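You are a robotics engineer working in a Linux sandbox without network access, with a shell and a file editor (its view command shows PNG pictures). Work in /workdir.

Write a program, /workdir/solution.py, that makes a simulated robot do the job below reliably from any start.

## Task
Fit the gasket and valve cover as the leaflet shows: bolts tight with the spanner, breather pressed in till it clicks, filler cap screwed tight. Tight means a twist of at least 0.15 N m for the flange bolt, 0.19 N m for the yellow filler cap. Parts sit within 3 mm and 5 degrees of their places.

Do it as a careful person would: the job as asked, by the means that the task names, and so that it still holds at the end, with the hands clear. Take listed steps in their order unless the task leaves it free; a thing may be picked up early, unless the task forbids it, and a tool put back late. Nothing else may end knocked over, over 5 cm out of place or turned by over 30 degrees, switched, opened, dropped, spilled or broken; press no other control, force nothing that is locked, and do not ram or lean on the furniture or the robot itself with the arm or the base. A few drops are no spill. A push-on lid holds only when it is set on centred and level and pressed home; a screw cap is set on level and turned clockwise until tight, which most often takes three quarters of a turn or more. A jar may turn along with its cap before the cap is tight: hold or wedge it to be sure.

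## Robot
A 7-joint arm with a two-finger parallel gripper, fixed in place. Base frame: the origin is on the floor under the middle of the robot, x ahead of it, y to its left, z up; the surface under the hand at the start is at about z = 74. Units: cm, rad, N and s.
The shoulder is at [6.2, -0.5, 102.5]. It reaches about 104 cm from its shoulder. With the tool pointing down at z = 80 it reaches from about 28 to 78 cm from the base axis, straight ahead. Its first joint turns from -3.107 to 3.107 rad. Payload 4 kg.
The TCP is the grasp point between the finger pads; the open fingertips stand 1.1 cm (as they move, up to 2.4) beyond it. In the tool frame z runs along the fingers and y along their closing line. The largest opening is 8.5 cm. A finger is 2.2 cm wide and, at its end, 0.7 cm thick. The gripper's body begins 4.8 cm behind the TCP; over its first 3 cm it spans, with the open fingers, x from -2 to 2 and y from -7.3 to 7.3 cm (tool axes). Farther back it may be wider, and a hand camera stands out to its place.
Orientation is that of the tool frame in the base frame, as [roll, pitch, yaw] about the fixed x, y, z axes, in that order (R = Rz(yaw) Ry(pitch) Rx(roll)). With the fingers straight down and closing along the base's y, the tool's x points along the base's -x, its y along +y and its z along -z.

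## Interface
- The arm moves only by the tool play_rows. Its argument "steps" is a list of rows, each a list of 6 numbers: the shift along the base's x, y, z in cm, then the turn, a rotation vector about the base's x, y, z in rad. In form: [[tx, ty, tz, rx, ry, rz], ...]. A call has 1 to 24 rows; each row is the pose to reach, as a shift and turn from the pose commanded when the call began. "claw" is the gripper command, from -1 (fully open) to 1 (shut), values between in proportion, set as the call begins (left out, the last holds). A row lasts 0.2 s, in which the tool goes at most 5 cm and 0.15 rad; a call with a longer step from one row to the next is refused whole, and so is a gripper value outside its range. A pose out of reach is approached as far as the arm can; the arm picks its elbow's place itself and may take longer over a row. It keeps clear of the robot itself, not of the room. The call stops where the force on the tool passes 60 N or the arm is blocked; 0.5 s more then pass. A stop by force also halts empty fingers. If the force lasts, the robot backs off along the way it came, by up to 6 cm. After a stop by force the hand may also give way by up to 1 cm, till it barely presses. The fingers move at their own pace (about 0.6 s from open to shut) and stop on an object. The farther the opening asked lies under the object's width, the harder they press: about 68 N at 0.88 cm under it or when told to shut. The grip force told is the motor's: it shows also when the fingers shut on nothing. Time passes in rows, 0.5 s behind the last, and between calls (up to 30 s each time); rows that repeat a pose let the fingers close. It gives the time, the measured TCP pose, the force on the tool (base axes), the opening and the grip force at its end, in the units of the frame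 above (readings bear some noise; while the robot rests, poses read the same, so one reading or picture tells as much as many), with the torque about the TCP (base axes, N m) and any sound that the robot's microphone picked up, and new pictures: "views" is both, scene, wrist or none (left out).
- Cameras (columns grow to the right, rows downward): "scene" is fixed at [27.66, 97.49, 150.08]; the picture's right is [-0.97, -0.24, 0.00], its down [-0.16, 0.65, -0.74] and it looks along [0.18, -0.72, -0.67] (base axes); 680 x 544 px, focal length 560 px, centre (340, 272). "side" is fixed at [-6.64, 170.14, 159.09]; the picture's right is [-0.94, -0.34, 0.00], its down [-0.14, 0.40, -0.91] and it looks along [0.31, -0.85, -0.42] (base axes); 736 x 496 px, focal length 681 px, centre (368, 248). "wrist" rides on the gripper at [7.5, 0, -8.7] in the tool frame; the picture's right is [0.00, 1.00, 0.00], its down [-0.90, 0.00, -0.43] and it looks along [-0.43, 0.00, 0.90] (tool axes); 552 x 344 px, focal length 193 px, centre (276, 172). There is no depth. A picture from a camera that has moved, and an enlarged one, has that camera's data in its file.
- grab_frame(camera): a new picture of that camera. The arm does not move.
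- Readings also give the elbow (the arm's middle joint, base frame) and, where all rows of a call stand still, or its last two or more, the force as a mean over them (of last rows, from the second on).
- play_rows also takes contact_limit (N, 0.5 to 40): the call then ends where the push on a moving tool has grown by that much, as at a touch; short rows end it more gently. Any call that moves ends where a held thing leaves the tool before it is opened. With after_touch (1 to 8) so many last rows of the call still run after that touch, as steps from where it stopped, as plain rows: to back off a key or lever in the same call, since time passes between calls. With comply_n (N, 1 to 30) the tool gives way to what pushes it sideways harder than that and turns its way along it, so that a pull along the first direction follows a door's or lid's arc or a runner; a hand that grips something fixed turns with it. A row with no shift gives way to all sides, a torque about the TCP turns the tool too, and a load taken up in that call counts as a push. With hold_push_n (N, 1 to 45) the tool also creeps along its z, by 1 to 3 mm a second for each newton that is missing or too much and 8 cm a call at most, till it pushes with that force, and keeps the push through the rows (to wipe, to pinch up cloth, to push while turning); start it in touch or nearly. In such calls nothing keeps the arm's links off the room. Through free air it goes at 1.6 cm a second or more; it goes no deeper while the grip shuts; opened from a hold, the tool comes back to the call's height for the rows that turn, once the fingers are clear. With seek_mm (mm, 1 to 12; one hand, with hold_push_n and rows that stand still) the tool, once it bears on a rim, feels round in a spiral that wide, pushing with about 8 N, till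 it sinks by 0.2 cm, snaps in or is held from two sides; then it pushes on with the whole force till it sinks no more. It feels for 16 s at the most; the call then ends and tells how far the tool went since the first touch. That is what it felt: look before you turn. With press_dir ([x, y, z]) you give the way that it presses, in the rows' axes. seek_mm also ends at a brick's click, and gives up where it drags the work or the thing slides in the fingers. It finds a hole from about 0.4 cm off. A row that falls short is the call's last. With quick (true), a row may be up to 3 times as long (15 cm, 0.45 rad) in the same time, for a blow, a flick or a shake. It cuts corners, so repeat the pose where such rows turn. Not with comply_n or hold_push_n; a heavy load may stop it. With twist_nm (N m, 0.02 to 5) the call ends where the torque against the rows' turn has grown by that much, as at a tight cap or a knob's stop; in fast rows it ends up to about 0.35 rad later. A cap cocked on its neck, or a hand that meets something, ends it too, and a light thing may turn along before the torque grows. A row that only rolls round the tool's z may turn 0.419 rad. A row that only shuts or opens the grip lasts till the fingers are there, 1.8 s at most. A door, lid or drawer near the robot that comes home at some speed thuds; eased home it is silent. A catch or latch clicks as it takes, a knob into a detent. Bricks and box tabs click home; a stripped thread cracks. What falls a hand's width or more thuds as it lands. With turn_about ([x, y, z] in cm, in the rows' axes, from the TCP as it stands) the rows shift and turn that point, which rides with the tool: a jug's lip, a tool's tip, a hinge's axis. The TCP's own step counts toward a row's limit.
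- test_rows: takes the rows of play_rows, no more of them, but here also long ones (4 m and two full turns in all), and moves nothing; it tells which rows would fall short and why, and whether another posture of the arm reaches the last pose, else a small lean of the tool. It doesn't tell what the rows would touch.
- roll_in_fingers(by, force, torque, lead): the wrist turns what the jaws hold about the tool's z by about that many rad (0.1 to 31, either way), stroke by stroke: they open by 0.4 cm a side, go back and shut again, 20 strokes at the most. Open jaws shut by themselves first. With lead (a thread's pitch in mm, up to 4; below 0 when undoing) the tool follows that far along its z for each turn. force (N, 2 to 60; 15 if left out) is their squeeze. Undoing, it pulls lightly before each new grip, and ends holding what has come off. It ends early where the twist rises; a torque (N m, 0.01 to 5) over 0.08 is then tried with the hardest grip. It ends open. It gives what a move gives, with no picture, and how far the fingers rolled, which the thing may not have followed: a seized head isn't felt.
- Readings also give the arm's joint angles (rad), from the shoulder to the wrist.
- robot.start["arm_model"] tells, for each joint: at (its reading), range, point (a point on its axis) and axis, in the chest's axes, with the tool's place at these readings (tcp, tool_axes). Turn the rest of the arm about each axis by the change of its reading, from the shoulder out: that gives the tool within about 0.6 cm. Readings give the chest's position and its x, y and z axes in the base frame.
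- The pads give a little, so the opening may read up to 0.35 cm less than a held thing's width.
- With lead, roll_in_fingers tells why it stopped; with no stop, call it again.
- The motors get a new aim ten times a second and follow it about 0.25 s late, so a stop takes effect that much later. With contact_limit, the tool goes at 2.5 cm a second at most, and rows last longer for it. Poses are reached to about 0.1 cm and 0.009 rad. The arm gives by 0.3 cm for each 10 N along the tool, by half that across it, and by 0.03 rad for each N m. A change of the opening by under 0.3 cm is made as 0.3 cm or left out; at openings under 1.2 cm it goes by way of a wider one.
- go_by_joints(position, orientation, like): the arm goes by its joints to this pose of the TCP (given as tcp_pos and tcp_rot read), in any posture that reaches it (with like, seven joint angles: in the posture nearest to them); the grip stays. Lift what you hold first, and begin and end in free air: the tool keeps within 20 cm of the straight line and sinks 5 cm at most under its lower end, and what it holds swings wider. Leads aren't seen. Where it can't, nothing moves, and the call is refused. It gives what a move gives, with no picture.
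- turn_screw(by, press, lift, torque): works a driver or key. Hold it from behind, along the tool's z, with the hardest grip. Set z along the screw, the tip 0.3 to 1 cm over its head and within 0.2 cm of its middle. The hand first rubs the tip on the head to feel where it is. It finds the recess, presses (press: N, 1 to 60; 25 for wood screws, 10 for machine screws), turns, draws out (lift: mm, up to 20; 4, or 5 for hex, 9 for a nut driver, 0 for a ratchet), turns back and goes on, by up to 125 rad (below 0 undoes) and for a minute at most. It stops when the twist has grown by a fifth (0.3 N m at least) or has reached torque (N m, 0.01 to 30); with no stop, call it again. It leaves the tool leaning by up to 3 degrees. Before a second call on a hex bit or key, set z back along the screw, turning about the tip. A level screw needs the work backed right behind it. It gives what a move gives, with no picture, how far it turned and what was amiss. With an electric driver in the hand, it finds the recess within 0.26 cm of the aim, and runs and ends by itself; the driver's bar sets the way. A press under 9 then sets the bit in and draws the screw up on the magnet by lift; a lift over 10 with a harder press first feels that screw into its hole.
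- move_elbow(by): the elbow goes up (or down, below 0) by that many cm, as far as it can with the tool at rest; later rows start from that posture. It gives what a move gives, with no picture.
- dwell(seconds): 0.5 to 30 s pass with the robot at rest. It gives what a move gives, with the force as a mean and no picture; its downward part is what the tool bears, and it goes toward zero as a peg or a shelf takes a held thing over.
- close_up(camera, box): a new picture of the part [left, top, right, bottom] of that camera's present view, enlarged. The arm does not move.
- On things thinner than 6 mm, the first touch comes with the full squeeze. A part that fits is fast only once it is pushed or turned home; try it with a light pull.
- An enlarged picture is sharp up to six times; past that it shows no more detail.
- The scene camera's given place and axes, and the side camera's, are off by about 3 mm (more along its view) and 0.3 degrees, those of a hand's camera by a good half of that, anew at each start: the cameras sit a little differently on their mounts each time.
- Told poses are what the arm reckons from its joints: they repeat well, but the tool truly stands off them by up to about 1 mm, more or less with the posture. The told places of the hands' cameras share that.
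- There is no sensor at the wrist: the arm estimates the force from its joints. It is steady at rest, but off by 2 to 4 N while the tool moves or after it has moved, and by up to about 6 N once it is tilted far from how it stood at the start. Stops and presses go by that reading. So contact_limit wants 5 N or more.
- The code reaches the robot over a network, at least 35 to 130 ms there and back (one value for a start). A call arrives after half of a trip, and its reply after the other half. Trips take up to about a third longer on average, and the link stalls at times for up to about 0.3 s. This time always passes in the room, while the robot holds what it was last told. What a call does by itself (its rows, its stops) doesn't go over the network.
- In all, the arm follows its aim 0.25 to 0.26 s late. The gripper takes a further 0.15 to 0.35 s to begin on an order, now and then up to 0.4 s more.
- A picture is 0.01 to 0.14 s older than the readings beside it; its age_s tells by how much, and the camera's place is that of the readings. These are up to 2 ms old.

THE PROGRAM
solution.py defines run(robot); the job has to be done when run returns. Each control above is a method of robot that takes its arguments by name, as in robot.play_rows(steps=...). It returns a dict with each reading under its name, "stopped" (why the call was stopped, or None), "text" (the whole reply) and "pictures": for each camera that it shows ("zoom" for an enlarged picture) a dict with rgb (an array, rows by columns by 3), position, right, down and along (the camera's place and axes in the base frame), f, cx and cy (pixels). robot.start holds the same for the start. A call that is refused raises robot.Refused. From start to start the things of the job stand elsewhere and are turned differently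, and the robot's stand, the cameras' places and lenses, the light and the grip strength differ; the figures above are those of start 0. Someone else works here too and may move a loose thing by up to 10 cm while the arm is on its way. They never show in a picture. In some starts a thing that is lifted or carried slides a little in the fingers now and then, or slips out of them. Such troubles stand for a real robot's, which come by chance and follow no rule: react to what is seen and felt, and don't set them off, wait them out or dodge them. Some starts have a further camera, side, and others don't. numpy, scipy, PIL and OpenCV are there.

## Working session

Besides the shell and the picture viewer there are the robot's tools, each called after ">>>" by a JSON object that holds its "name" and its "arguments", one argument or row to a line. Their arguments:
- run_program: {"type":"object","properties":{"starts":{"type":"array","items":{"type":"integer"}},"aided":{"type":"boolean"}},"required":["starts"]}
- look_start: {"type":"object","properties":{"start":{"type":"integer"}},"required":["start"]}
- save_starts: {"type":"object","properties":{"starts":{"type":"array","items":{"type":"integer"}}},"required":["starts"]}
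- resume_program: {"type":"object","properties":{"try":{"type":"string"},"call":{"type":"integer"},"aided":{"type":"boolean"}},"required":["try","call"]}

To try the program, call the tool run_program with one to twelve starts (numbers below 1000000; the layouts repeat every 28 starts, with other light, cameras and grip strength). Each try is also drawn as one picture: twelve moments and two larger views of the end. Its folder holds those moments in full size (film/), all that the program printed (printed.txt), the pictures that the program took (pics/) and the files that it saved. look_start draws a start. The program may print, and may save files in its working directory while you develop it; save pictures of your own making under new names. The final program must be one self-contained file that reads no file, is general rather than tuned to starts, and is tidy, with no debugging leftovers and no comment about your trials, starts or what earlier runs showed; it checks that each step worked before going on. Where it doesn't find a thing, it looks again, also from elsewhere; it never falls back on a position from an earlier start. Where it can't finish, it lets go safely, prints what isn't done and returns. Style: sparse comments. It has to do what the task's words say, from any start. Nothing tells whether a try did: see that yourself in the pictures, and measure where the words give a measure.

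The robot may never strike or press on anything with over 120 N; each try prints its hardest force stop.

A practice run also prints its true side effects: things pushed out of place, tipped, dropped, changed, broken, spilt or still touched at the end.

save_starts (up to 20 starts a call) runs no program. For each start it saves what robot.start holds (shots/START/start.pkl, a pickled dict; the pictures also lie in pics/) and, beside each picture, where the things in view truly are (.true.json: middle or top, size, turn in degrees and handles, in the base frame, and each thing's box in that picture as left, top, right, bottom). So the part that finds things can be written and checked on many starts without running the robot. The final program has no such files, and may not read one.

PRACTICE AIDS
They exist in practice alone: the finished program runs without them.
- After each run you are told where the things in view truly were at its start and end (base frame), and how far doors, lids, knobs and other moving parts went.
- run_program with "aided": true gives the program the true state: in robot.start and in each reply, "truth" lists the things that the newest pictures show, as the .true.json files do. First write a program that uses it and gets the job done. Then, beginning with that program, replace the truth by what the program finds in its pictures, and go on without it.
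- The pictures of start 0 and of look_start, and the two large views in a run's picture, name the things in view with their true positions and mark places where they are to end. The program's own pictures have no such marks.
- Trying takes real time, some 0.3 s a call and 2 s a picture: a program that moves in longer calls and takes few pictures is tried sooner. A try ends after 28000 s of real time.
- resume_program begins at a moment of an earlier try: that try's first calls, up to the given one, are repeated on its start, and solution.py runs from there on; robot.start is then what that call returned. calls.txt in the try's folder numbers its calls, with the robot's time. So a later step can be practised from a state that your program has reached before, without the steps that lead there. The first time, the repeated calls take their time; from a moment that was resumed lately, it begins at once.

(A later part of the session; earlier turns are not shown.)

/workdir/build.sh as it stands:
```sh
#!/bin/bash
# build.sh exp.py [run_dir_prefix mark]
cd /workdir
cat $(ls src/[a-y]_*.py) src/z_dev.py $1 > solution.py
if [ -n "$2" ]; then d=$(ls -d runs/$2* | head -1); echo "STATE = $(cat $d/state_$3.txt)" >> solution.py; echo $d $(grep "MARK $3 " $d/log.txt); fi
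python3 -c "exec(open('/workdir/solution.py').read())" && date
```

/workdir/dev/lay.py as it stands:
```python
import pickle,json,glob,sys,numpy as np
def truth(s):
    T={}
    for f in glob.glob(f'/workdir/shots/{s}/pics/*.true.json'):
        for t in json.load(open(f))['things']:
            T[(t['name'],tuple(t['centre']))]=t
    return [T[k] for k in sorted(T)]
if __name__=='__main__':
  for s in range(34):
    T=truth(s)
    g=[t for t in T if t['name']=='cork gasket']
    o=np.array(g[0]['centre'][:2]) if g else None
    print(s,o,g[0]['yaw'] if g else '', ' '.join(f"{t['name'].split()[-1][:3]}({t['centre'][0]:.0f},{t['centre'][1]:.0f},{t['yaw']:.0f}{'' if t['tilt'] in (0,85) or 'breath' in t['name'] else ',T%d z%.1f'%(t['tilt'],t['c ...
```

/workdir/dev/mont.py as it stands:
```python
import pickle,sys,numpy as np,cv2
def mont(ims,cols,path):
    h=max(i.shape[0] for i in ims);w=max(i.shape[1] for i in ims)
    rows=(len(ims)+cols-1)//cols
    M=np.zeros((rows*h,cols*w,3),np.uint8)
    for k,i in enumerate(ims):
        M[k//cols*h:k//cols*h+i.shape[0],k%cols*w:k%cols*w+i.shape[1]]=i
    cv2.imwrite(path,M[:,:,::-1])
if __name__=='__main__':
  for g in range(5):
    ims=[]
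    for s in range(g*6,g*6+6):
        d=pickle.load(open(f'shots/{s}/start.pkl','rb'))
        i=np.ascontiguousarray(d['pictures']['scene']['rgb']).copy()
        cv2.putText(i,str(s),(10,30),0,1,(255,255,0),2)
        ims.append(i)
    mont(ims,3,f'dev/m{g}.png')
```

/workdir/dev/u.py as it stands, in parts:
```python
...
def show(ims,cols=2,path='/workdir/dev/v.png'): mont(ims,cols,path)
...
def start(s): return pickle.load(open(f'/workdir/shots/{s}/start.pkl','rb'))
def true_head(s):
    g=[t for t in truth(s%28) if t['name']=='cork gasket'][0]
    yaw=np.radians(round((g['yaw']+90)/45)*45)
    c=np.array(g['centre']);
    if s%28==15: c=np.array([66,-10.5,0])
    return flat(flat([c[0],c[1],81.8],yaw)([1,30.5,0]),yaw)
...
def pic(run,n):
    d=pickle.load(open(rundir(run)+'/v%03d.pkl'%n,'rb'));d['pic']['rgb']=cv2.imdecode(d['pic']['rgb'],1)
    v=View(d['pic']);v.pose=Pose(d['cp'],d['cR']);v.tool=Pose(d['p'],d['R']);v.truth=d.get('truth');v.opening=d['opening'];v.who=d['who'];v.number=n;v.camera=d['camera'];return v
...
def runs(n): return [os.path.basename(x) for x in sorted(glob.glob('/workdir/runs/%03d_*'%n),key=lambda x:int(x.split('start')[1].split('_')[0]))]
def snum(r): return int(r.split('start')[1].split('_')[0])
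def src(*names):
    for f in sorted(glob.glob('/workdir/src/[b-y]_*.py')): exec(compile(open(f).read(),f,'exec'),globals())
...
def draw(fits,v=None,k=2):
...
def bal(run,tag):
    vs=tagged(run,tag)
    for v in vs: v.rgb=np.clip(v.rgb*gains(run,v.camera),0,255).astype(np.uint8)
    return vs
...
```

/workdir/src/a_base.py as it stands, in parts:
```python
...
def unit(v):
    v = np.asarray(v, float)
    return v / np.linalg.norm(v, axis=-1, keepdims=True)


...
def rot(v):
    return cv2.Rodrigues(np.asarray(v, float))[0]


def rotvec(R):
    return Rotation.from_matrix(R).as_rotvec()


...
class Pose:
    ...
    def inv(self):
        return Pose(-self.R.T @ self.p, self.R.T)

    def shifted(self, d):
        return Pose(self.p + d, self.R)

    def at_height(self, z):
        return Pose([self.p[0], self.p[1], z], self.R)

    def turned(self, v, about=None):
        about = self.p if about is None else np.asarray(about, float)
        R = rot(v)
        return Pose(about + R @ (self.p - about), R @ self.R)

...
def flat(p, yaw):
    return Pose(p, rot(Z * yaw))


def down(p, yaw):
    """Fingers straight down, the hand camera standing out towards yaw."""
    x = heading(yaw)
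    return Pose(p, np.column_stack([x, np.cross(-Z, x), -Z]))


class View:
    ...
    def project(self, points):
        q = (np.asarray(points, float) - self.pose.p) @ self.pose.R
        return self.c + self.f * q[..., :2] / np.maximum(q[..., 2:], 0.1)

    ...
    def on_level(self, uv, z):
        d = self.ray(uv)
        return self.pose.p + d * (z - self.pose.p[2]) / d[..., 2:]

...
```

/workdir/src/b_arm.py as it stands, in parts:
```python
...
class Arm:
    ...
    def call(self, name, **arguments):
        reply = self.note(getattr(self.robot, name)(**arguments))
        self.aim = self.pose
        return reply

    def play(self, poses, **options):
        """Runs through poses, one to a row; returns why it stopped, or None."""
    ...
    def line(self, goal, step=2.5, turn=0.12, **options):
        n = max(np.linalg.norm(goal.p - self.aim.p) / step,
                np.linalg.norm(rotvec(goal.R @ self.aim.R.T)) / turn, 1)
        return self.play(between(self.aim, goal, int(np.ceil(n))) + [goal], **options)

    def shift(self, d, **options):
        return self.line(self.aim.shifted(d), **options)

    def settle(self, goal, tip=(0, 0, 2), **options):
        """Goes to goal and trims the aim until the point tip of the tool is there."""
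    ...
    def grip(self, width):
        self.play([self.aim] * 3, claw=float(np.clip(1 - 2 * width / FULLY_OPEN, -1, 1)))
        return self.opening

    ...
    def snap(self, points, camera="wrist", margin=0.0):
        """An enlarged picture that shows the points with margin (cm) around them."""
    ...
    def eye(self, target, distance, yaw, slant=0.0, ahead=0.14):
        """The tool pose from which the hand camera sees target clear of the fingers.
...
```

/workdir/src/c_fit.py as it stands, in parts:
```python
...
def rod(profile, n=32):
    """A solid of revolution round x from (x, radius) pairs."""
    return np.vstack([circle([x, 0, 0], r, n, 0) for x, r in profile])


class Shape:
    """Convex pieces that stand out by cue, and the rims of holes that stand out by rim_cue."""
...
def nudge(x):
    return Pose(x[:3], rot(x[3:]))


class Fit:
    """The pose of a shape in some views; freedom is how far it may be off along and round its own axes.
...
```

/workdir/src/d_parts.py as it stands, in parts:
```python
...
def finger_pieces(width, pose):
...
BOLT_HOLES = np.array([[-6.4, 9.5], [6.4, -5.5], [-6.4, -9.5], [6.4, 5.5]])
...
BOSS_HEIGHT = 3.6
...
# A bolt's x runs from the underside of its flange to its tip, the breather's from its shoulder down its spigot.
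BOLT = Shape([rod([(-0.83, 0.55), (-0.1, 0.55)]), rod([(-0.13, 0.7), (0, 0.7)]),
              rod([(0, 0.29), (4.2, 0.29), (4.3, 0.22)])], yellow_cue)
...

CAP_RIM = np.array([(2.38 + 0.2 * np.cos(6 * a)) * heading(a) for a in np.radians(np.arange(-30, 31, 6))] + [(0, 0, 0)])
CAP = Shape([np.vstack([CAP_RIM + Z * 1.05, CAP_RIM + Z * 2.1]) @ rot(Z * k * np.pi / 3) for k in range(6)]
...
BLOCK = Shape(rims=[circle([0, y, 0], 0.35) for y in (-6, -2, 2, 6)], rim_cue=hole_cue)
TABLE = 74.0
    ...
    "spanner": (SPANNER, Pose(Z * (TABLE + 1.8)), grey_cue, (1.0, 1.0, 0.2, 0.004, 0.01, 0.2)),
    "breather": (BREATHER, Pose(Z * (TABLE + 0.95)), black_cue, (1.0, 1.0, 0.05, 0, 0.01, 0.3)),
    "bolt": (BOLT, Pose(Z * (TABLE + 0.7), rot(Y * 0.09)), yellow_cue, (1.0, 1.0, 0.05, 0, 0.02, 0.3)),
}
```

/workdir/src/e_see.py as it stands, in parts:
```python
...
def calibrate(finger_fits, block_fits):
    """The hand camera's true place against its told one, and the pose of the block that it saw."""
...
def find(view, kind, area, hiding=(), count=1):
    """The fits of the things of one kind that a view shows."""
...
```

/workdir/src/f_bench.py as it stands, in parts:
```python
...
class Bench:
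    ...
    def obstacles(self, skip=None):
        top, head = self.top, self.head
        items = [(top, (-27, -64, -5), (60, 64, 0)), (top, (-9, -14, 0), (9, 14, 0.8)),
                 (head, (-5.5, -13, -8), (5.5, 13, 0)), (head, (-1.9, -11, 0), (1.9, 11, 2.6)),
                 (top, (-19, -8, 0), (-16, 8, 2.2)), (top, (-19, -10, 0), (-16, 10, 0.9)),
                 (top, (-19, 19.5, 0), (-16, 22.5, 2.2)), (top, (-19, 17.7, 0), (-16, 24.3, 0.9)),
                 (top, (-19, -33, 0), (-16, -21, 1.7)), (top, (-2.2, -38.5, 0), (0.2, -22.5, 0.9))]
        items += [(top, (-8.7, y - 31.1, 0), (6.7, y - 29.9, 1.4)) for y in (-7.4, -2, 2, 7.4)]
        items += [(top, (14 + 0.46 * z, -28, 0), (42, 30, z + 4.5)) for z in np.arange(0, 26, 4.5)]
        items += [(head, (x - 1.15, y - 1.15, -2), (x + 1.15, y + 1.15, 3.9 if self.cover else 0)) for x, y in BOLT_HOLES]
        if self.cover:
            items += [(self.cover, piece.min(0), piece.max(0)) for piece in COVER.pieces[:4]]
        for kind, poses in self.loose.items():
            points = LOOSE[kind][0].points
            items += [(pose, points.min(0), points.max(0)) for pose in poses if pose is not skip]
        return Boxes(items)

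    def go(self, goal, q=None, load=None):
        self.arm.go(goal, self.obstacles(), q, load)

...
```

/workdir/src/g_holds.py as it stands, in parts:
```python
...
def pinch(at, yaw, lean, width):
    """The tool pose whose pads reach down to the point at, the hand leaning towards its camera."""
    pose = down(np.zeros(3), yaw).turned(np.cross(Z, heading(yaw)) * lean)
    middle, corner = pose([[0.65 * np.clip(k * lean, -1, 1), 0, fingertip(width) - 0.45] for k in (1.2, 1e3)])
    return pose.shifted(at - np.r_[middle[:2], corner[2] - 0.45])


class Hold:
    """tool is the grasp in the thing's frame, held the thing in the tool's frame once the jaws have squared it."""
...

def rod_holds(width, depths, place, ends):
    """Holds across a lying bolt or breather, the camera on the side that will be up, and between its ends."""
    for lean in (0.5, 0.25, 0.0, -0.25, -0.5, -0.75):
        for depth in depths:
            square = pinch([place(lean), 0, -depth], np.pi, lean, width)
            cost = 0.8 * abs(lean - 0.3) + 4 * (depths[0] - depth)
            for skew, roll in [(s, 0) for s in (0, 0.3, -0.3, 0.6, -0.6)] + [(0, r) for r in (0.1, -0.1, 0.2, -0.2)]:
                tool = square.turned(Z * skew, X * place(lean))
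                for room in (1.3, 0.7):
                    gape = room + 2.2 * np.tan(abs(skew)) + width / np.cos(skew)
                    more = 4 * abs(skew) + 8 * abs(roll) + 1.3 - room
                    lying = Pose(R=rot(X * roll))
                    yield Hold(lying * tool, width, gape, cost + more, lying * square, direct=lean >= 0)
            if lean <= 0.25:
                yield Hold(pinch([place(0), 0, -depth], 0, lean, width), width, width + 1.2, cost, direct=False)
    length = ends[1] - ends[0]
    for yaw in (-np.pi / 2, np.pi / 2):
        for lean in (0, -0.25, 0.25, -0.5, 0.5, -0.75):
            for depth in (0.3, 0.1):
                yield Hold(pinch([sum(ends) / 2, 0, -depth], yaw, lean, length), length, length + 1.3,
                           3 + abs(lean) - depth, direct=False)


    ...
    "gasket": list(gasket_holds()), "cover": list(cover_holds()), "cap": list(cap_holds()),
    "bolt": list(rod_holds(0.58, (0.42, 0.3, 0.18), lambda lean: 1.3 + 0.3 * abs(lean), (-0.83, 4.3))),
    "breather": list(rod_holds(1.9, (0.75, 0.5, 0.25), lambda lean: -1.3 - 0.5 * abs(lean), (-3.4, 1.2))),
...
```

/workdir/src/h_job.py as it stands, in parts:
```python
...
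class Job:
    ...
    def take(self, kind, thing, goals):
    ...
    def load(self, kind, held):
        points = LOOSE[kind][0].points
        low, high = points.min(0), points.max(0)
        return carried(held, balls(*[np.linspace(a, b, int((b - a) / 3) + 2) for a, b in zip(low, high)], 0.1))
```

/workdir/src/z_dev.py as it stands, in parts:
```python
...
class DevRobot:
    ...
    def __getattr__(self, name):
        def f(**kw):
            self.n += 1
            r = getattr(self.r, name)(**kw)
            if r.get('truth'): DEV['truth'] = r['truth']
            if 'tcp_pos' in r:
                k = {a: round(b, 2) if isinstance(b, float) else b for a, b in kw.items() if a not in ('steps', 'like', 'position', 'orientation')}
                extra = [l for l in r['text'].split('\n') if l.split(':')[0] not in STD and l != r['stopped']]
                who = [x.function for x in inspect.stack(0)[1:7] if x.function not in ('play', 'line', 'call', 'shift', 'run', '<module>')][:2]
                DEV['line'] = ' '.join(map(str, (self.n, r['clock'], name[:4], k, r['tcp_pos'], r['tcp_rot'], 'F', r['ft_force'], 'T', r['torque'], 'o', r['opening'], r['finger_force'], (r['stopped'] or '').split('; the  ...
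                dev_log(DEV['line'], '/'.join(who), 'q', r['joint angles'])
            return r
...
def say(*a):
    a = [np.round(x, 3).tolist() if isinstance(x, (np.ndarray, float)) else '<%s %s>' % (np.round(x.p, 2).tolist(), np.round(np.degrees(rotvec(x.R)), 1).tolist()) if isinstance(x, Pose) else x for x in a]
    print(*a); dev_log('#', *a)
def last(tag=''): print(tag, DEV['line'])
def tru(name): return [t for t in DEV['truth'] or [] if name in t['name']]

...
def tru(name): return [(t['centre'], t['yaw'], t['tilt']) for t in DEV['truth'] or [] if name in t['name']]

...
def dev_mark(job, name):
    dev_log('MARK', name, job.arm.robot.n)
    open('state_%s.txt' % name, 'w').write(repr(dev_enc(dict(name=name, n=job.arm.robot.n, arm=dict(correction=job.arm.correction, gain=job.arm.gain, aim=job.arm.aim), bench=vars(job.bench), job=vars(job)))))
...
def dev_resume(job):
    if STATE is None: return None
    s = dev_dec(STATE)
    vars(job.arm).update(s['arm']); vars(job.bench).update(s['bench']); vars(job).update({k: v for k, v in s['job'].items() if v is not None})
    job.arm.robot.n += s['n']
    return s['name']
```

```bash
cd /workdir && head -22 runs/011_start16/printed.txt | cut -c1-260; sed -n '/^122 /,/^131 /p' runs/011_start16/log.txt | cut -c1-230; grep -c PIC runs/011_start16/log.txt; python3 dev/pv.py 11_16 L22 -c 5 -k .7
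```

```text
corr <[-0.07, 0.02, 0.38] [0.1, 0.1, 0.1]> block <[-17.33, -0.15, -5.52] [-0.0, 0.0, -0.1]>
head <[57.12, 4.97, 81.8] [0.0, 0.0, -0.2]> 0.898
take gasket <[56.02, -25.61, 75.57] [-0.3, 0.0, -0.1]> 0.863 0 3.0
again <[-0.01, -0.03, -0.03] [0.3, -0.1, -0.0]> 0.831
None
 30 91.4 play {'claw': 0.76} [51.31, -29.89, 77.85] [-3.14, -0.002, 1.567] F [-1.0, -0.1, -0.2] T [-0.04, -0.01, 0.11] o 1.33 22.5  ['mean force: [-0.89, -0.18, -0.07]']
in hand gasket <[0.03, -0.04, 0.1] [-0.1, -0.1, -0.2]> 0.857 middle [56.035, -25.621, 79.636] ([56.0, -25.5, 79.5], -90.0, 0)
in hand gasket <[-0.02, 0.02, -0.11] [0.6, 0.2, 0.1]> 0.892 middle [57.127, 4.964, 86.018] ([57.1, 5.0, 85.9], -90.0, 0)
 41 103.8 play {'contact_limit': 6} [52.61, 0.74, 85.01] [-3.091, 0.005, 1.567] F [1.5, -3.2, 0.8] T [0.34, 0.26, 0.05] o 1.33 22.8 stopped in row 11: the force on the tool changed by as much as was asked 
laid <[-0.08, 0.02, 0.13] [-0.1, -0.1, 0.0]> 0.902 [([57.0, 5.1, 82.0], -90.0, 0)]
take cover <[60.36, 42.28, 73.93] [0.2, -0.4, 2.1]> 0.709 0.0 6.2
again <[-0.03, -0.02, 0.06] [-0.2, -0.1, 0.0]> 0.776
None
 55 124.7 play {'claw': 1.0} [60.31, 41.95, 79.85] [3.136, -0.002, 1.606] F [-0.1, -1.6, 0.9] T [0.27, 0.22, 0.17] o 3.99 66.4  ['mean force: [-0.5, -1.33, -0.33]']
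in hand cover <[0.03, 0.0, -0.0] [0.5, -0.3, -0.1]> 0.825 middle [60.317, 42.241, 80.658] ([60.2, 42.2, 80.7], -88.0, 0)
in hand cover <[-0.03, -0.01, -0.01] [-0.1, 0.1, 0.0]> 0.832 middle [57.121, 4.913, 88.781] ([57.1, 5.0, 88.8], -90.0, 1)
 66 135.8 play {} [57.04, 4.61, 88.95] [3.131, -0.005, 1.567] F [0.3, 1.0, -5.6] T [-0.21, -0.03, 0.02] o 3.99 65.7  
 67 138.6 play {'contact_limit': 10} [57.08, 4.62, 87.9] [3.136, -0.002, 1.567] F [-1.3, -0.8, -3.5] T [-0.09, -0.15, 0.13] o 3.99 66.8 stopped in row 11: the force on the tool changed by as much as was asked 
cover at <[-0.04, -0.05, -0.06] [-0.2, 0.1, 0.0]>
laid <[-0.0, -0.11, 0.05] [0.0, -1.0, 0.1]> 0.731 [([57.0, 5.0, 84.8], -90.0, 0)]
take bolt <[44.02, 26.22, 74.7] [2.7, 4.9, -57.0]> 0.959 0.04 1.88
again <[-0.0, -0.0, 0.01] [0.0, 0.4, -0.2]> 0.891
122 306.9 play {} [62.94, -2.89, 89.52] [-3.121, -1.354, 1.286] F [0.7, 2.1, -0.9] T [-0.03, 0.28, 0.15] o 0.57 63.7   settle/_run_code q [-0.606, 1.141, -0.047, 1.295, -1.159, 1.578, 2.461]
PIC 49 wrist ['run', '<module>', '_run_code', '_run_module_as_main']
PIC 50 scene ['<lambda>', 'run', '<module>', '_run_code']
# [63.507, -0.649, 85.7] [([50.6, 14.5, 84.0], -132.0, 0), ([63.5, -0.8, 88.9], -28.0, 2)]
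125 310.1 play {'contact_limit': 6} [62.91, -2.81, 88.0] [-3.121, -1.358, 1.286] F [1.2, 5.3, 0.5] T [-0.01, 0.43, 0.21] o 0.57 64.8   _run_code q [-0.593, 1.171, -0.024, 1.288, -1.173, 1.585, 2.487]
PIC 51 scene ['<lambda>', 'run', '<module>', '_run_code']
127 311.8 play {'claw': 0.48} [62.89, -2.93, 87.94] [-3.119, -1.358, 1.286] F [0.1, 2.2, -1.1] T [0.03, 0.39, -0.07] o 2.2 0.0  ['mean force: [0.32, 3.32, -0.81]'] grip/_run_code q [-0.595, 1.173, -0.024, 1.285, -1.173, 1.587, 2.4
128 313.0 play {} [61.89, -6.8, 89.79] [-3.119, -1.356, 1.284] F [1.4, 3.0, -1.3] T [-0.02, 0.32, 0.1] o 2.2 0.0  ['heard: thud'] _run_code q [-0.653, 1.159, -0.014, 1.232, -1.134, 1.656, 2.443]
PIC 52 wrist ['run', '<module>', '_run_code', '_run_module_as_main']
# [([50.6, 14.5, 84.0], -132.0, 0)]
130 314.3 play {} [61.86, -6.73, 94.79] [-3.119, -1.354, 1.284] F [1.4, 3.0, 0.0] T [-0.1, 0.22, 0.23] o 2.2 0.1   go/go q [-0.658, 1.068, -0.028, 1.25, -1.133, 1.677, 2.374]
131 318.4 go_b {} [63.49, -0.65, 101.8] [-3.141, -0.004, 1.569] F [1.5, 0.1, 0.3] T [-0.09, 0.12, -0.09] o 2.2 0.1   swing/go q [-0.019, 0.672, -0.007, 0.986, 0.0, 1.485, 1.583]
55
```

View /workdir/dev/v.png

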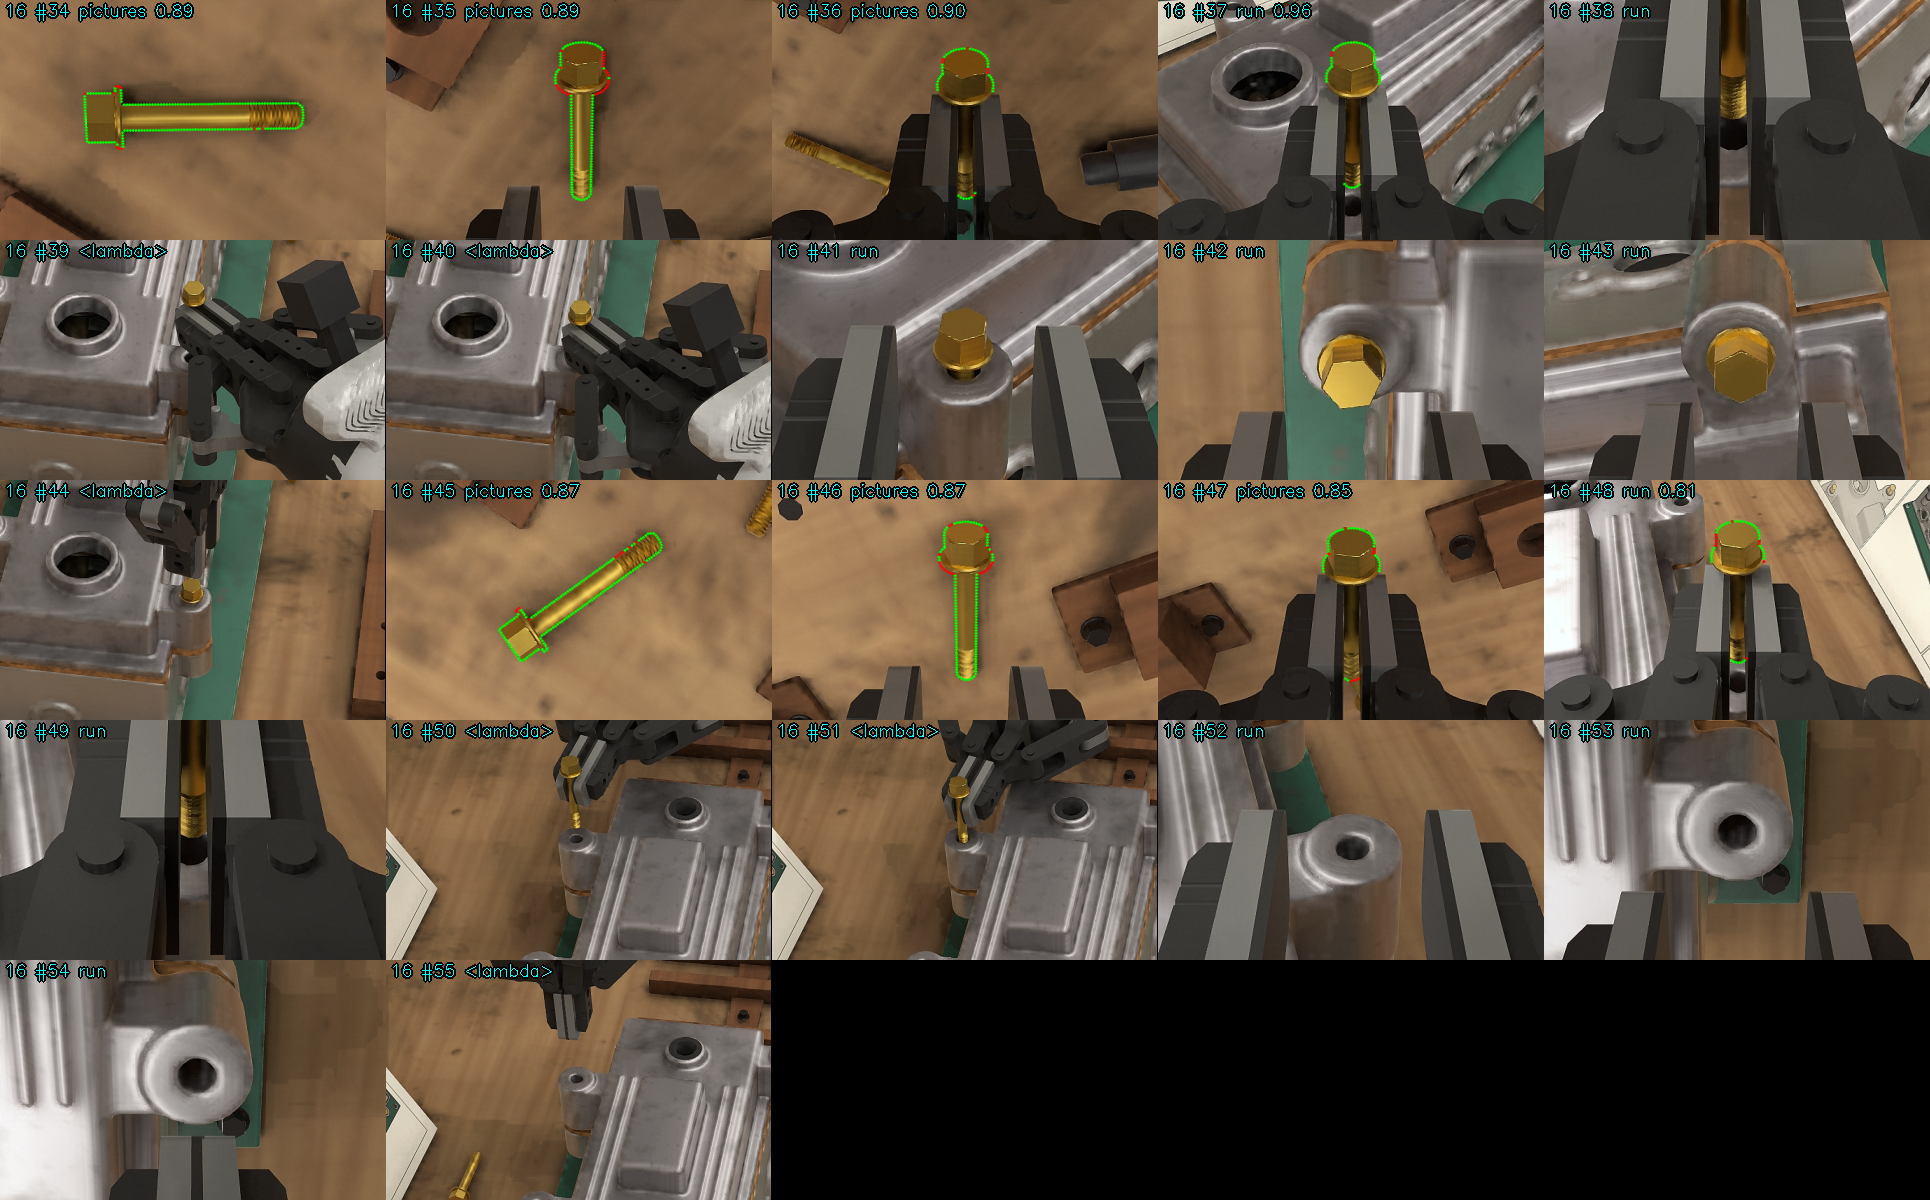

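```bash
cd /workdir && python3 dev/pv.py 11_16 50 51 41 42 -c 2 -k 1.4 -raw; cat > /tmp/a.py <<'E'
exec(open('/workdir/dev/u.py').read());src()
for n in (49,50,51):
    print([ (t['centre'],t['tilt']) for t in pic('011_start16',n).truth if 'bolt' in t['name']])
print([t for t in pic('011_start16',50).truth if 'bolt' in t['name']][0])
for s in range(40):
    d=start(s);print(s,np.round(true_head(s).inv()(d['pictures']['scene']['position'])).astype(int).tolist(),round(d['pictures']['scene']['f']),'side' in d['pictures'],end='; ')
E
python3 /tmp/a.py
```

```text
[([50.6, 14.5, 84.0], 0), ([63.5, -0.8, 88.9], 2), ([43.9, 17.7, 74.5], 85), ([46.8, -9.4, 74.5], 85)]
[([50.6, 14.5, 84.0], 0), ([63.5, -0.8, 88.9], 2), ([43.9, 17.7, 74.5], 85), ([46.8, -9.4, 74.5], 85)]
[([50.6, 14.5, 84.0], 0), ([63.4, -0.7, 87.3], 2), ([43.9, 17.7, 74.5], 85), ([46.8, -9.4, 74.5], 85)]
{'name': 'flange bolt', 'centre': [50.6, 14.5, 84.0], 'size': [1.4, 1.4, 5.1], 'yaw': -132.0, 'tilt': 0, 'foot_top_z': [81.5, 86.6]}
0 [-34, 82, 68] 560 True; 1 [-72, 52, 85] 646 True; 2 [-58, -59, 74] 622 True; 3 [-54, 51, 83] 670 True; 4 [-61, 89, 86] 747 True; 5 [-36, 83, 60] 612 True; 6 [-45, 53, 91] 659 True; 7 [-65, 47, 76] 602 True; 8 [-60, 62, 72] 650 True; 9 [-64, 68, 64] 623 True; 10 [-52, -59, 120] 747 True; 11 [-35, -69, 75] 666 True; 12 [-102, 81, 77] 747 True; 13 [-27, -98, 98] 747 True; 14 [-77, 86, 81] 747 True; 15 [-25, 57, 74] 558 True; 16 [-16, 75, 79] 525 True; 17 [-23, -66, 79] 648 True; 18 [-67, -63, 118] 747 True; 19 [-48, -70, 118] 747 True; 20 [-48, -72, 70] 747 True; 21 [-38, 65, 84] 546 True; 22 [-71, -57, 69] 692 True; 23 [-51, 74, 65] 638 True; 24 [-38, -80, 63] 665 True; 25 [-72, 96, 77] 747 True; 26 [-41, -59, 84] 726 True; 27 [-55, -72, 114] 747 True; 28 [-45, -72, 68] 726 True; 29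 [-31, -65, 84] 598 True; 30 [-36, 59, 89] 517 True; 31 [-26, -78, 64] 631 True; 32 [-54, -68, 69] 745 True; 33 [-30, 76, 77] 569 True; 34 [-76, 56, 66] 675 True; 35 [-43, 59, 79] 563 True; 36 [-15, -74, 72] 603 True; 37 [-33, -53, 93] 609 True; 38 [-45, 49, 89] 645 True; 39 [-51, 79, 59] 651 True; 
```

View /workdir/dev/v.png

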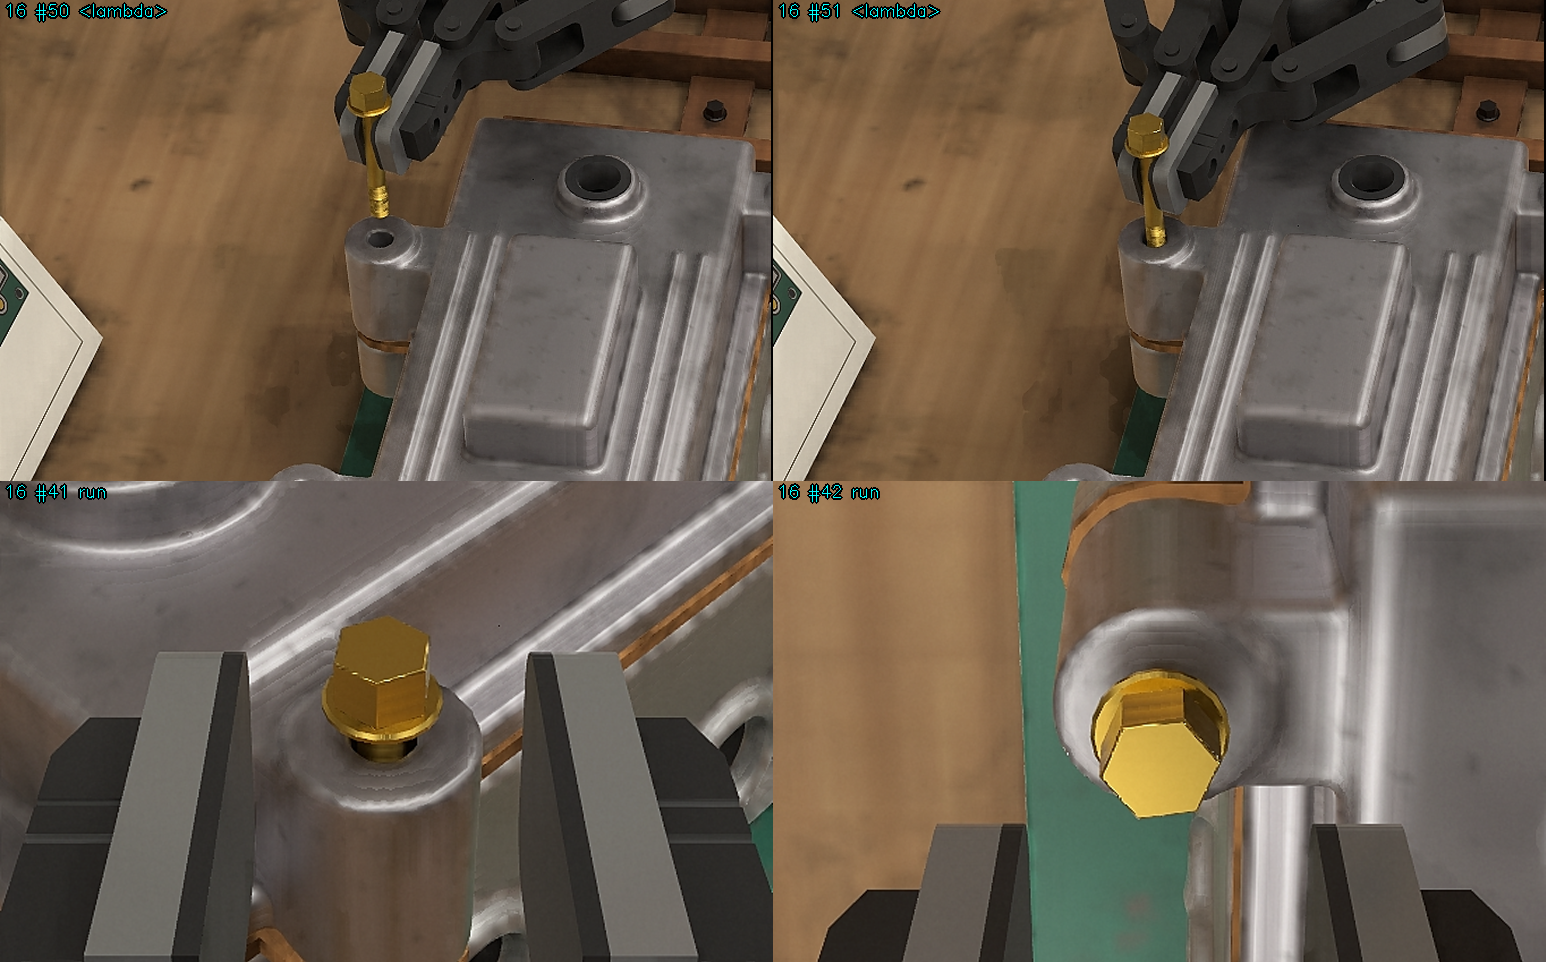

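```bash
cd /workdir && cat > dev/ref.py <<'E'
# parametric refinement: make(params)->Shape ; cases=[(views,pose,freedom,hiding)]
def sd(view,pieces,P):
    out=np.full(len(P),1e9)
    for pc in pieces:
        uv=view.project(pc);h=uv[cv2.convexHull(uv.astype(np.float32),returnPoints=False)[:,0]]
        n=unit((np.roll(h,-1,0)-h)[:,::-1]*[1,-1]+1e-12)
        out=np.minimum(out,((P[:,None]-h[None])*n[None]).sum(2).max(1))
    return out
def refine(make,p0,cases,rounds=3,reach=.25,sig=.2):
    names=list(p0);p=np.array([p0[k] for k in names],float);pi=p.copy();mk=lambda p:make(**dict(zip(names,p)))
    for it in range(rounds):
        sh=mk(p);shs=[mk(p+1e-3*e) for e in np.eye(len(p))];A=np.eye(len(p))/sig**2;g=(p-pi)/sig**2;fits=[]
        for views,pose,fr,hid in cases:
            f=Fit(views,sh,pose,fr,reach,hid);fits.append(f);fr=np.array(fr,float);free=np.flatnonzero(fr)
            kinds=([0] if sh.cue else [])+([1] if sh.rim_cue else [])
            def res(s,P): return np.concatenate([sd(e.view,[P(x) for x in (s.pieces,s.rims)[kinds[i%len(kinds)]]],e.found) for i,e in enumerate(f.edges) if len(e.found)])
            r=res(sh,f.pose);w=np.concatenate([e.weight for e in f.edges])/(1+(r/(2.5 if it<rounds-1 else 1.2))**2)**2*.1
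            Jp=np.column_stack([(res(s,f.pose)-r)/1e-3 for s in shs]);Jx=np.column_stack([(res(sh,f.pose*nudge(1e-4*np.eye(6)[k]))-r)/1e-4 for k in free])
            B=Jp.T@(w[:,None]*Jx);C=np.linalg.inv(Jx.T@(w[:,None]*Jx)+np.diag(fr[free]**-2.))
            d=pose.inv()*f.pose;x=np.r_[d.p,rotvec(d.R)][free]
            A+=Jp.T@(w[:,None]*Jp)-B@C@B.T;g+=Jp.T@(w*r)-B@C@(Jx.T@(w*r)+x/fr[free]**2)
        p=p-np.linalg.solve(A,g)
    print('q %.2f'%np.mean([f.quality for f in fits]),' '.join('%s=%.3f(%.3f)'%t for t in zip(names,p,np.sqrt(np.diag(np.linalg.inv(A))))))
    return fits
_c={}
def cal6(r):
    if r not in _c:
        H=true_head(snum(r));v=bal(r,'fingers')[0]
        F=Fit([v],Shape(finger_pieces(v.opening,Pose())[0:2]+finger_pieces(v.opening,Pose())[4:6],finger_cue),v.tool,[.3]*3+[.005]*3,.4)
        _c[r]=calibrate([F],[Fit([b],BLOCK,H*Pose([-17.5,0,-5.6]),[1,1,.3,0,0,.05],.6) for b in bal(r,'block')])[0]
    return _c[r]
def views6(r,tag):
    vs=bal(r,tag)
    for v in vs: v.pose=v.told*cal6(r)
    return vs
E
cat > /tmp/a.py <<'E'
exec(open('/workdir/dev/u.py').read());src();exec(open('/workdir/dev/ref.py').read())
print({t['name']:t['size'] for t in truth(27)})
def bolt(af,top,ft,fr,sr,L,ch,fe):
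    return Shape([rod([(-top,af/3**.5),(-.1,af/3**.5)],6),rod([(-ft,.58),(-fe,fr),(0,fr)]),rod([(0,sr),(L-.1,sr),(L,sr-ch)])],yellow_cue)
p0=dict(af=1,top=.83,ft=.2,fr=.7,sr=.29,L=4.3,ch=.07,fe=.12)
cases=[]
for r in runs(6):
    for v in views6(r,'bolt'):
        for f in find(v,'bolt',(Pose(v.on_level(v.size/2,75)),(4,4))):
            fr=(1,1,.1,.3,.02,.1)
            g=max((Fit([v],bolt(**p0),f.pose*nudge([0,0,0,a,0,0]),fr,.2) for a in (0,.35,.7)),key=lambda f:f.quality)
            if min((t for t in v.truth if 'bolt' in t['name']),key=lambda t:np.linalg.norm(t['centre']-g.pose.p))['tilt']==85: cases.append(([v],g.pose.at_height(74.7),(1,1,.03,.3,.01,.1),()))
for ns in ((34,35),(45,46)):
    vs=[pic('011_start16',n) for n in ns];f=find(vs[0],'bolt',(Pose(vs[0].on_level(vs[0].size/2,75)),(4,4)))[0]
    g=max((Fit(vs,bolt(**p0),f.pose*nudge([0,0,0,a,0,0]),fr,.2) for a in (0,.35,.7)),key=lambda f:f.quality);cases.append((vs,g.pose,fr,()));print(g.pose.p)
fits=refine(bolt,p0,cases)
ims=[draw(fits[k],k=1) for k in (0,5)]+[draw(fits[-1],cases[-1][0][1],k=1)]
def br(R,B,sr,S,ch,nr,T,tr,br,bx):
    return Shape([rod([(-B,R),(0,R)]),rod([(0,sr),(S-.15,sr),(S,sr-ch)]),rod([(-3,nr),(-B+.1,nr)]),rod([(-T,tr),(-bx,br)])],black_cue)
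cases=[]
for r in runs(6):
    for v in views6(r,'valve'):
        for f in find(v,'breather',(Pose(v.on_level(v.size/2,75)),(4,4))): cases.append(([v],f.pose.at_height(74.9),(1,1,.03,0,.01,.1),()))
fits=refine(br,dict(R=.93,B=2,sr=.6,S=1.2,ch=.1,nr=.45,T=3.4,tr=.42,br=.52,bx=2.95),cases,4)
ims+=[draw(f,k=1) for f in fits]
show(ims,3)
E
python3 /tmp/a.py
```

```text
{'breather valve': [1.9, 1.9, 4.6], 'combination spanner': [16.6, 2.2, 0.7], 'cork gasket': [25.8, 15.1, 0.3], 'flange bolt': [1.4, 1.4, 5.1], 'leaflet': [42.0, 19.3, 26.5], 'small valve cover': [25.8, 15.1, 5.4], 'yellow filler cap': [5.2, 4.7, 3.4]}
[44.023 26.221 74.649]
[35.908 21.205 74.697]
q 0.97 af=0.991(0.013) top=0.825(0.009) ft=0.141(0.026) fr=0.655(0.010) sr=0.274(0.002) L=4.311(0.017) ch=0.099(0.036) fe=0.116(0.026)
q 0.86 R=0.890(0.009) B=2.013(0.022) sr=0.564(0.011) S=1.203(0.023) ch=0.113(0.049) nr=0.416(0.012) T=3.419(0.023) tr=0.401(0.031) br=0.495(0.037) bx=2.976(0.060)
```

View /workdir/dev/v.png

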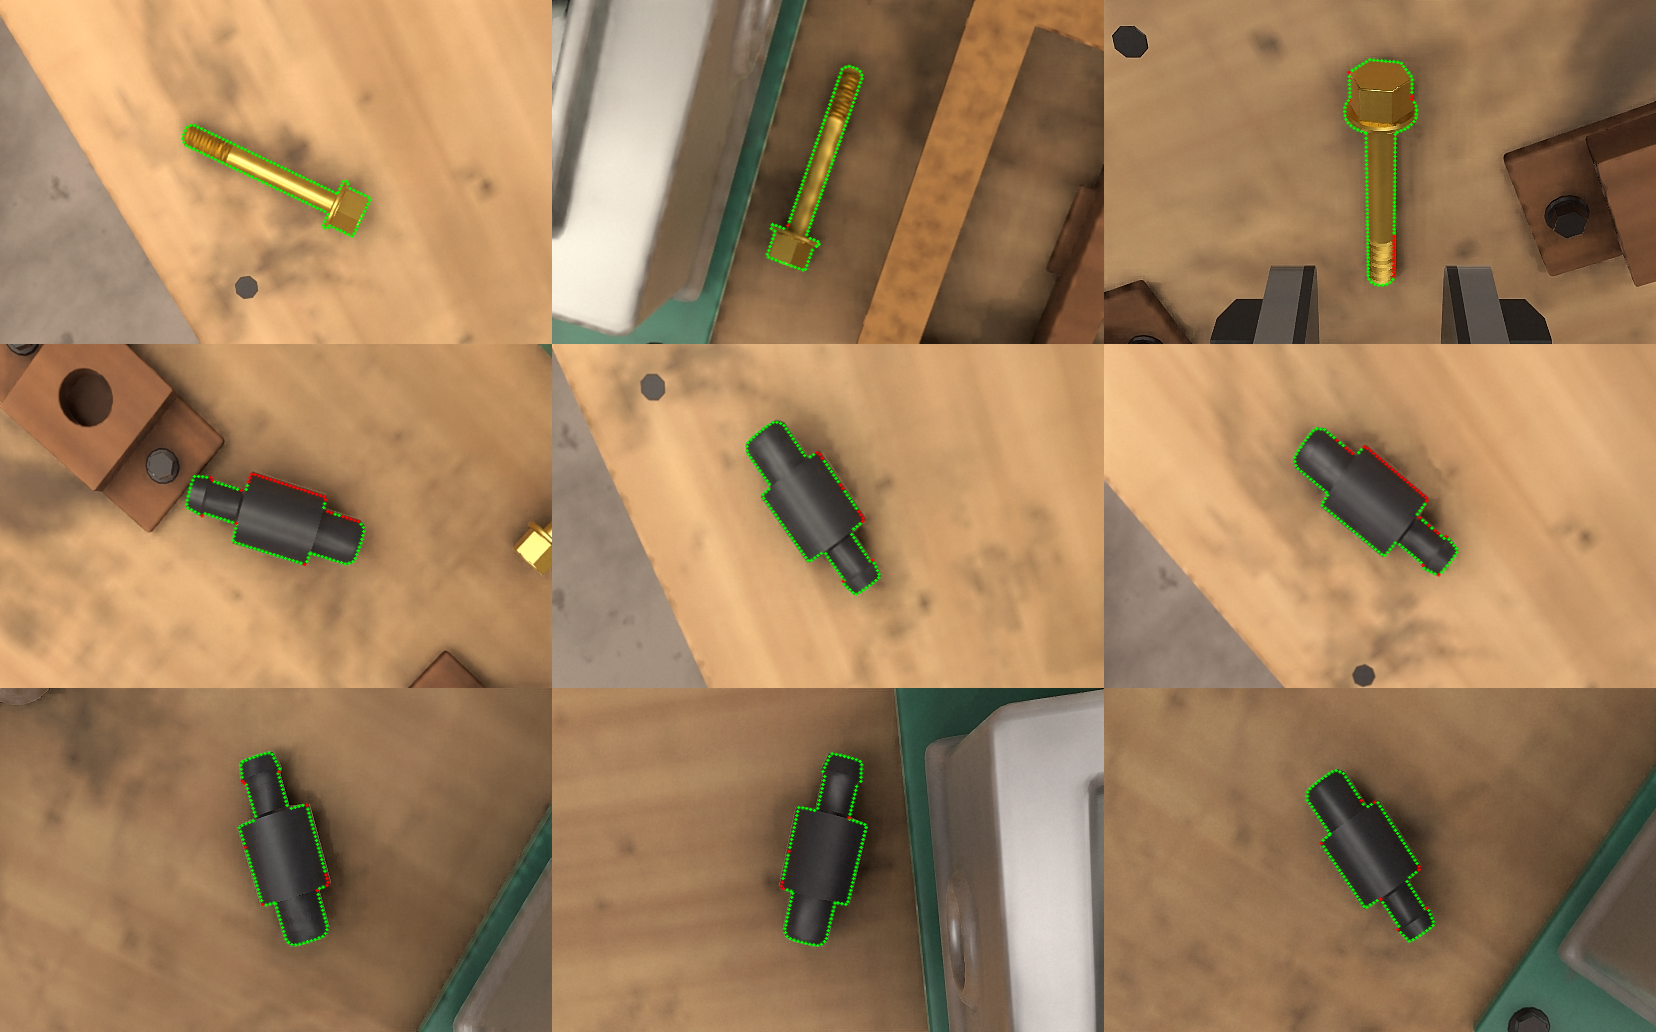

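```bash
cd /workdir && python3 - <<'E'
p='/workdir/src/d_parts.py';s=open(p).read()
a=s.index("BOLT = Shape(");b=s.index("CAP_RIM =")
s=s[:a]+'''BOLT = Shape([rod([(-0.82, 0.574), (-0.1, 0.574)], 6), rod([(-0.12, 0.66), (0, 0.66)]),
              rod([(0, 0.28), (4.2, 0.28), (4.3, 0.19)])], yellow_cue)
BREATHER = Shape([rod([(-2.0, 0.91), (0, 0.91)]), rod([(0, 0.57), (1.05, 0.57), (1.2, 0.46)]),
                  rod([(-3.0, 0.42), (-1.9, 0.42)]), rod([(-3.4, 0.4), (-2.97, 0.5)])], black_cue)

'''+s[b:]
s=s.replace("Pose(Z * (TABLE + 0.7), rot(Y * 0.09))","Pose(Z * (TABLE + 0.67), rot(Y * 0.09))").replace("(1.0, 1.0, 0.05, 0, 0.02, 0.3)","(1.0, 1.0, 0.05, 0.4, 0.02, 0.3)").replace("TABLE + 0.95","TABLE + 0.92")
open(p,'w').write(s)
p='/workdir/src/g_holds.py';s=open(p).read()
s=s.replace('''def rod_holds(''','''def spanner_holds():
    for lean in (0.0, 0.18, 0.35, 0.5, -0.2):
        yield Hold(pinch([5.6, 0, -0.45], np.pi, lean, 0.8), 0.8, 2.4, abs(lean))


def rod_holds(''').replace('''    "bolt": list(''','''    "spanner": list(spanner_holds()),\n    "bolt": list(''')
open(p,'w').write(s)
p='/workdir/src/f_bench.py';s=open(p).read()
s=s.replace("(-16, -21, 1.7)","(-16, -21, 0.9)")
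open(p,'w').write(s)
E
cat > exp/e6.py <<'E'

def run(robot):
    robot = DevRobot(robot)
    j = Job(robot); arm, b = j.arm, j.bench
    at = dev_resume(j)
    scene = lambda p, m=4: arm.snap(p, 'scene', m)
    mouth = b.cover(np.r_[BOLT_HOLES[0], BOSS_HEIGHT])
    top = down(mouth + (0.4 + 2.39) * Z, b.head.yaw + np.pi / 2)
    arm.grip(2.2)
    b.go(top.shifted(3 * Z))
    arm.settle(top, contact_limit=8)
    arm.call('roll_in_fingers', by=31, force=15, torque=0.05, lead=1.0); last()
    arm.shift(3 * Z)
    arm.snap(mouth, margin=1); scene(mouth); say([t for t in tru('bolt') if t[0][2] > 80])
    hold, held = j.take('spanner', b.loose['spanner'][0], [flat(mouth + Z, np.pi)])
    ring = lambda: (arm.pose * held).p
    arm.snap(ring(), margin=1)
    goal = flat(mouth + [-2.5, 0, 1.7], np.pi)
    b.go(goal.shifted(3 * Z) * held.inv(), load=j.load('spanner', held))
    arm.line(goal * held.inv())
    arm.snap([ring(), mouth], margin=1.2); scene(mouth); say(tru('spanner'))
    j.held = held
    dev_mark(j, 'sp')
    arm.shift(2.5 * X)
    arm.snap([ring(), mouth], margin=1.2); scene(mouth)
    for k in range(14):
        arm.play([arm.aim.shifted([0.02, 0.02, 0.02])] * 2); say((arm.pose.p - arm.aim.p) * 10, rotvec(arm.pose.R @ arm.aim.R.T) * 1000, arm.pose.p)
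    for k in range(8):
        arm.play([arm.aim.turned([0.002, 0.002, 0.002])] * 2); say(np.array(arm.reply['tcp_rot']), arm.pose.p)
E
./build.sh exp/e6.py 011 end; tail -2 runs/011_start16/calls.txt | cut -c1-200
```

```text
runs/011_start16 MARK end 138
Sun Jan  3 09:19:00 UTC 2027
136 325.7 s close_up
137 325.8 s close_up
```

>>> {"name": "resume_program", "arguments": {
  "try": "011_start16",
  "call": 138,
  "aided": true
}}

```text
refused: call: 1 to 137 in that try
```

```bash
cd /workdir && python3 - <<'E'
p='/workdir/src/z_dev.py';s=open(p).read()
s=s.replace("""            self.n += 1
            r = getattr(self.r, name)(**kw)
""","""            r = getattr(self.r, name)(**kw)
            self.n += 1
""")
open(p,'w').write(s)
E
sed -i "s/'n': 138/'n': 137/" runs/011_start16/state_end.txt; ./build.sh exp/e6.py 011 end
```

```text
runs/011_start16 MARK end 138
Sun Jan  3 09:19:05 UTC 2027
```

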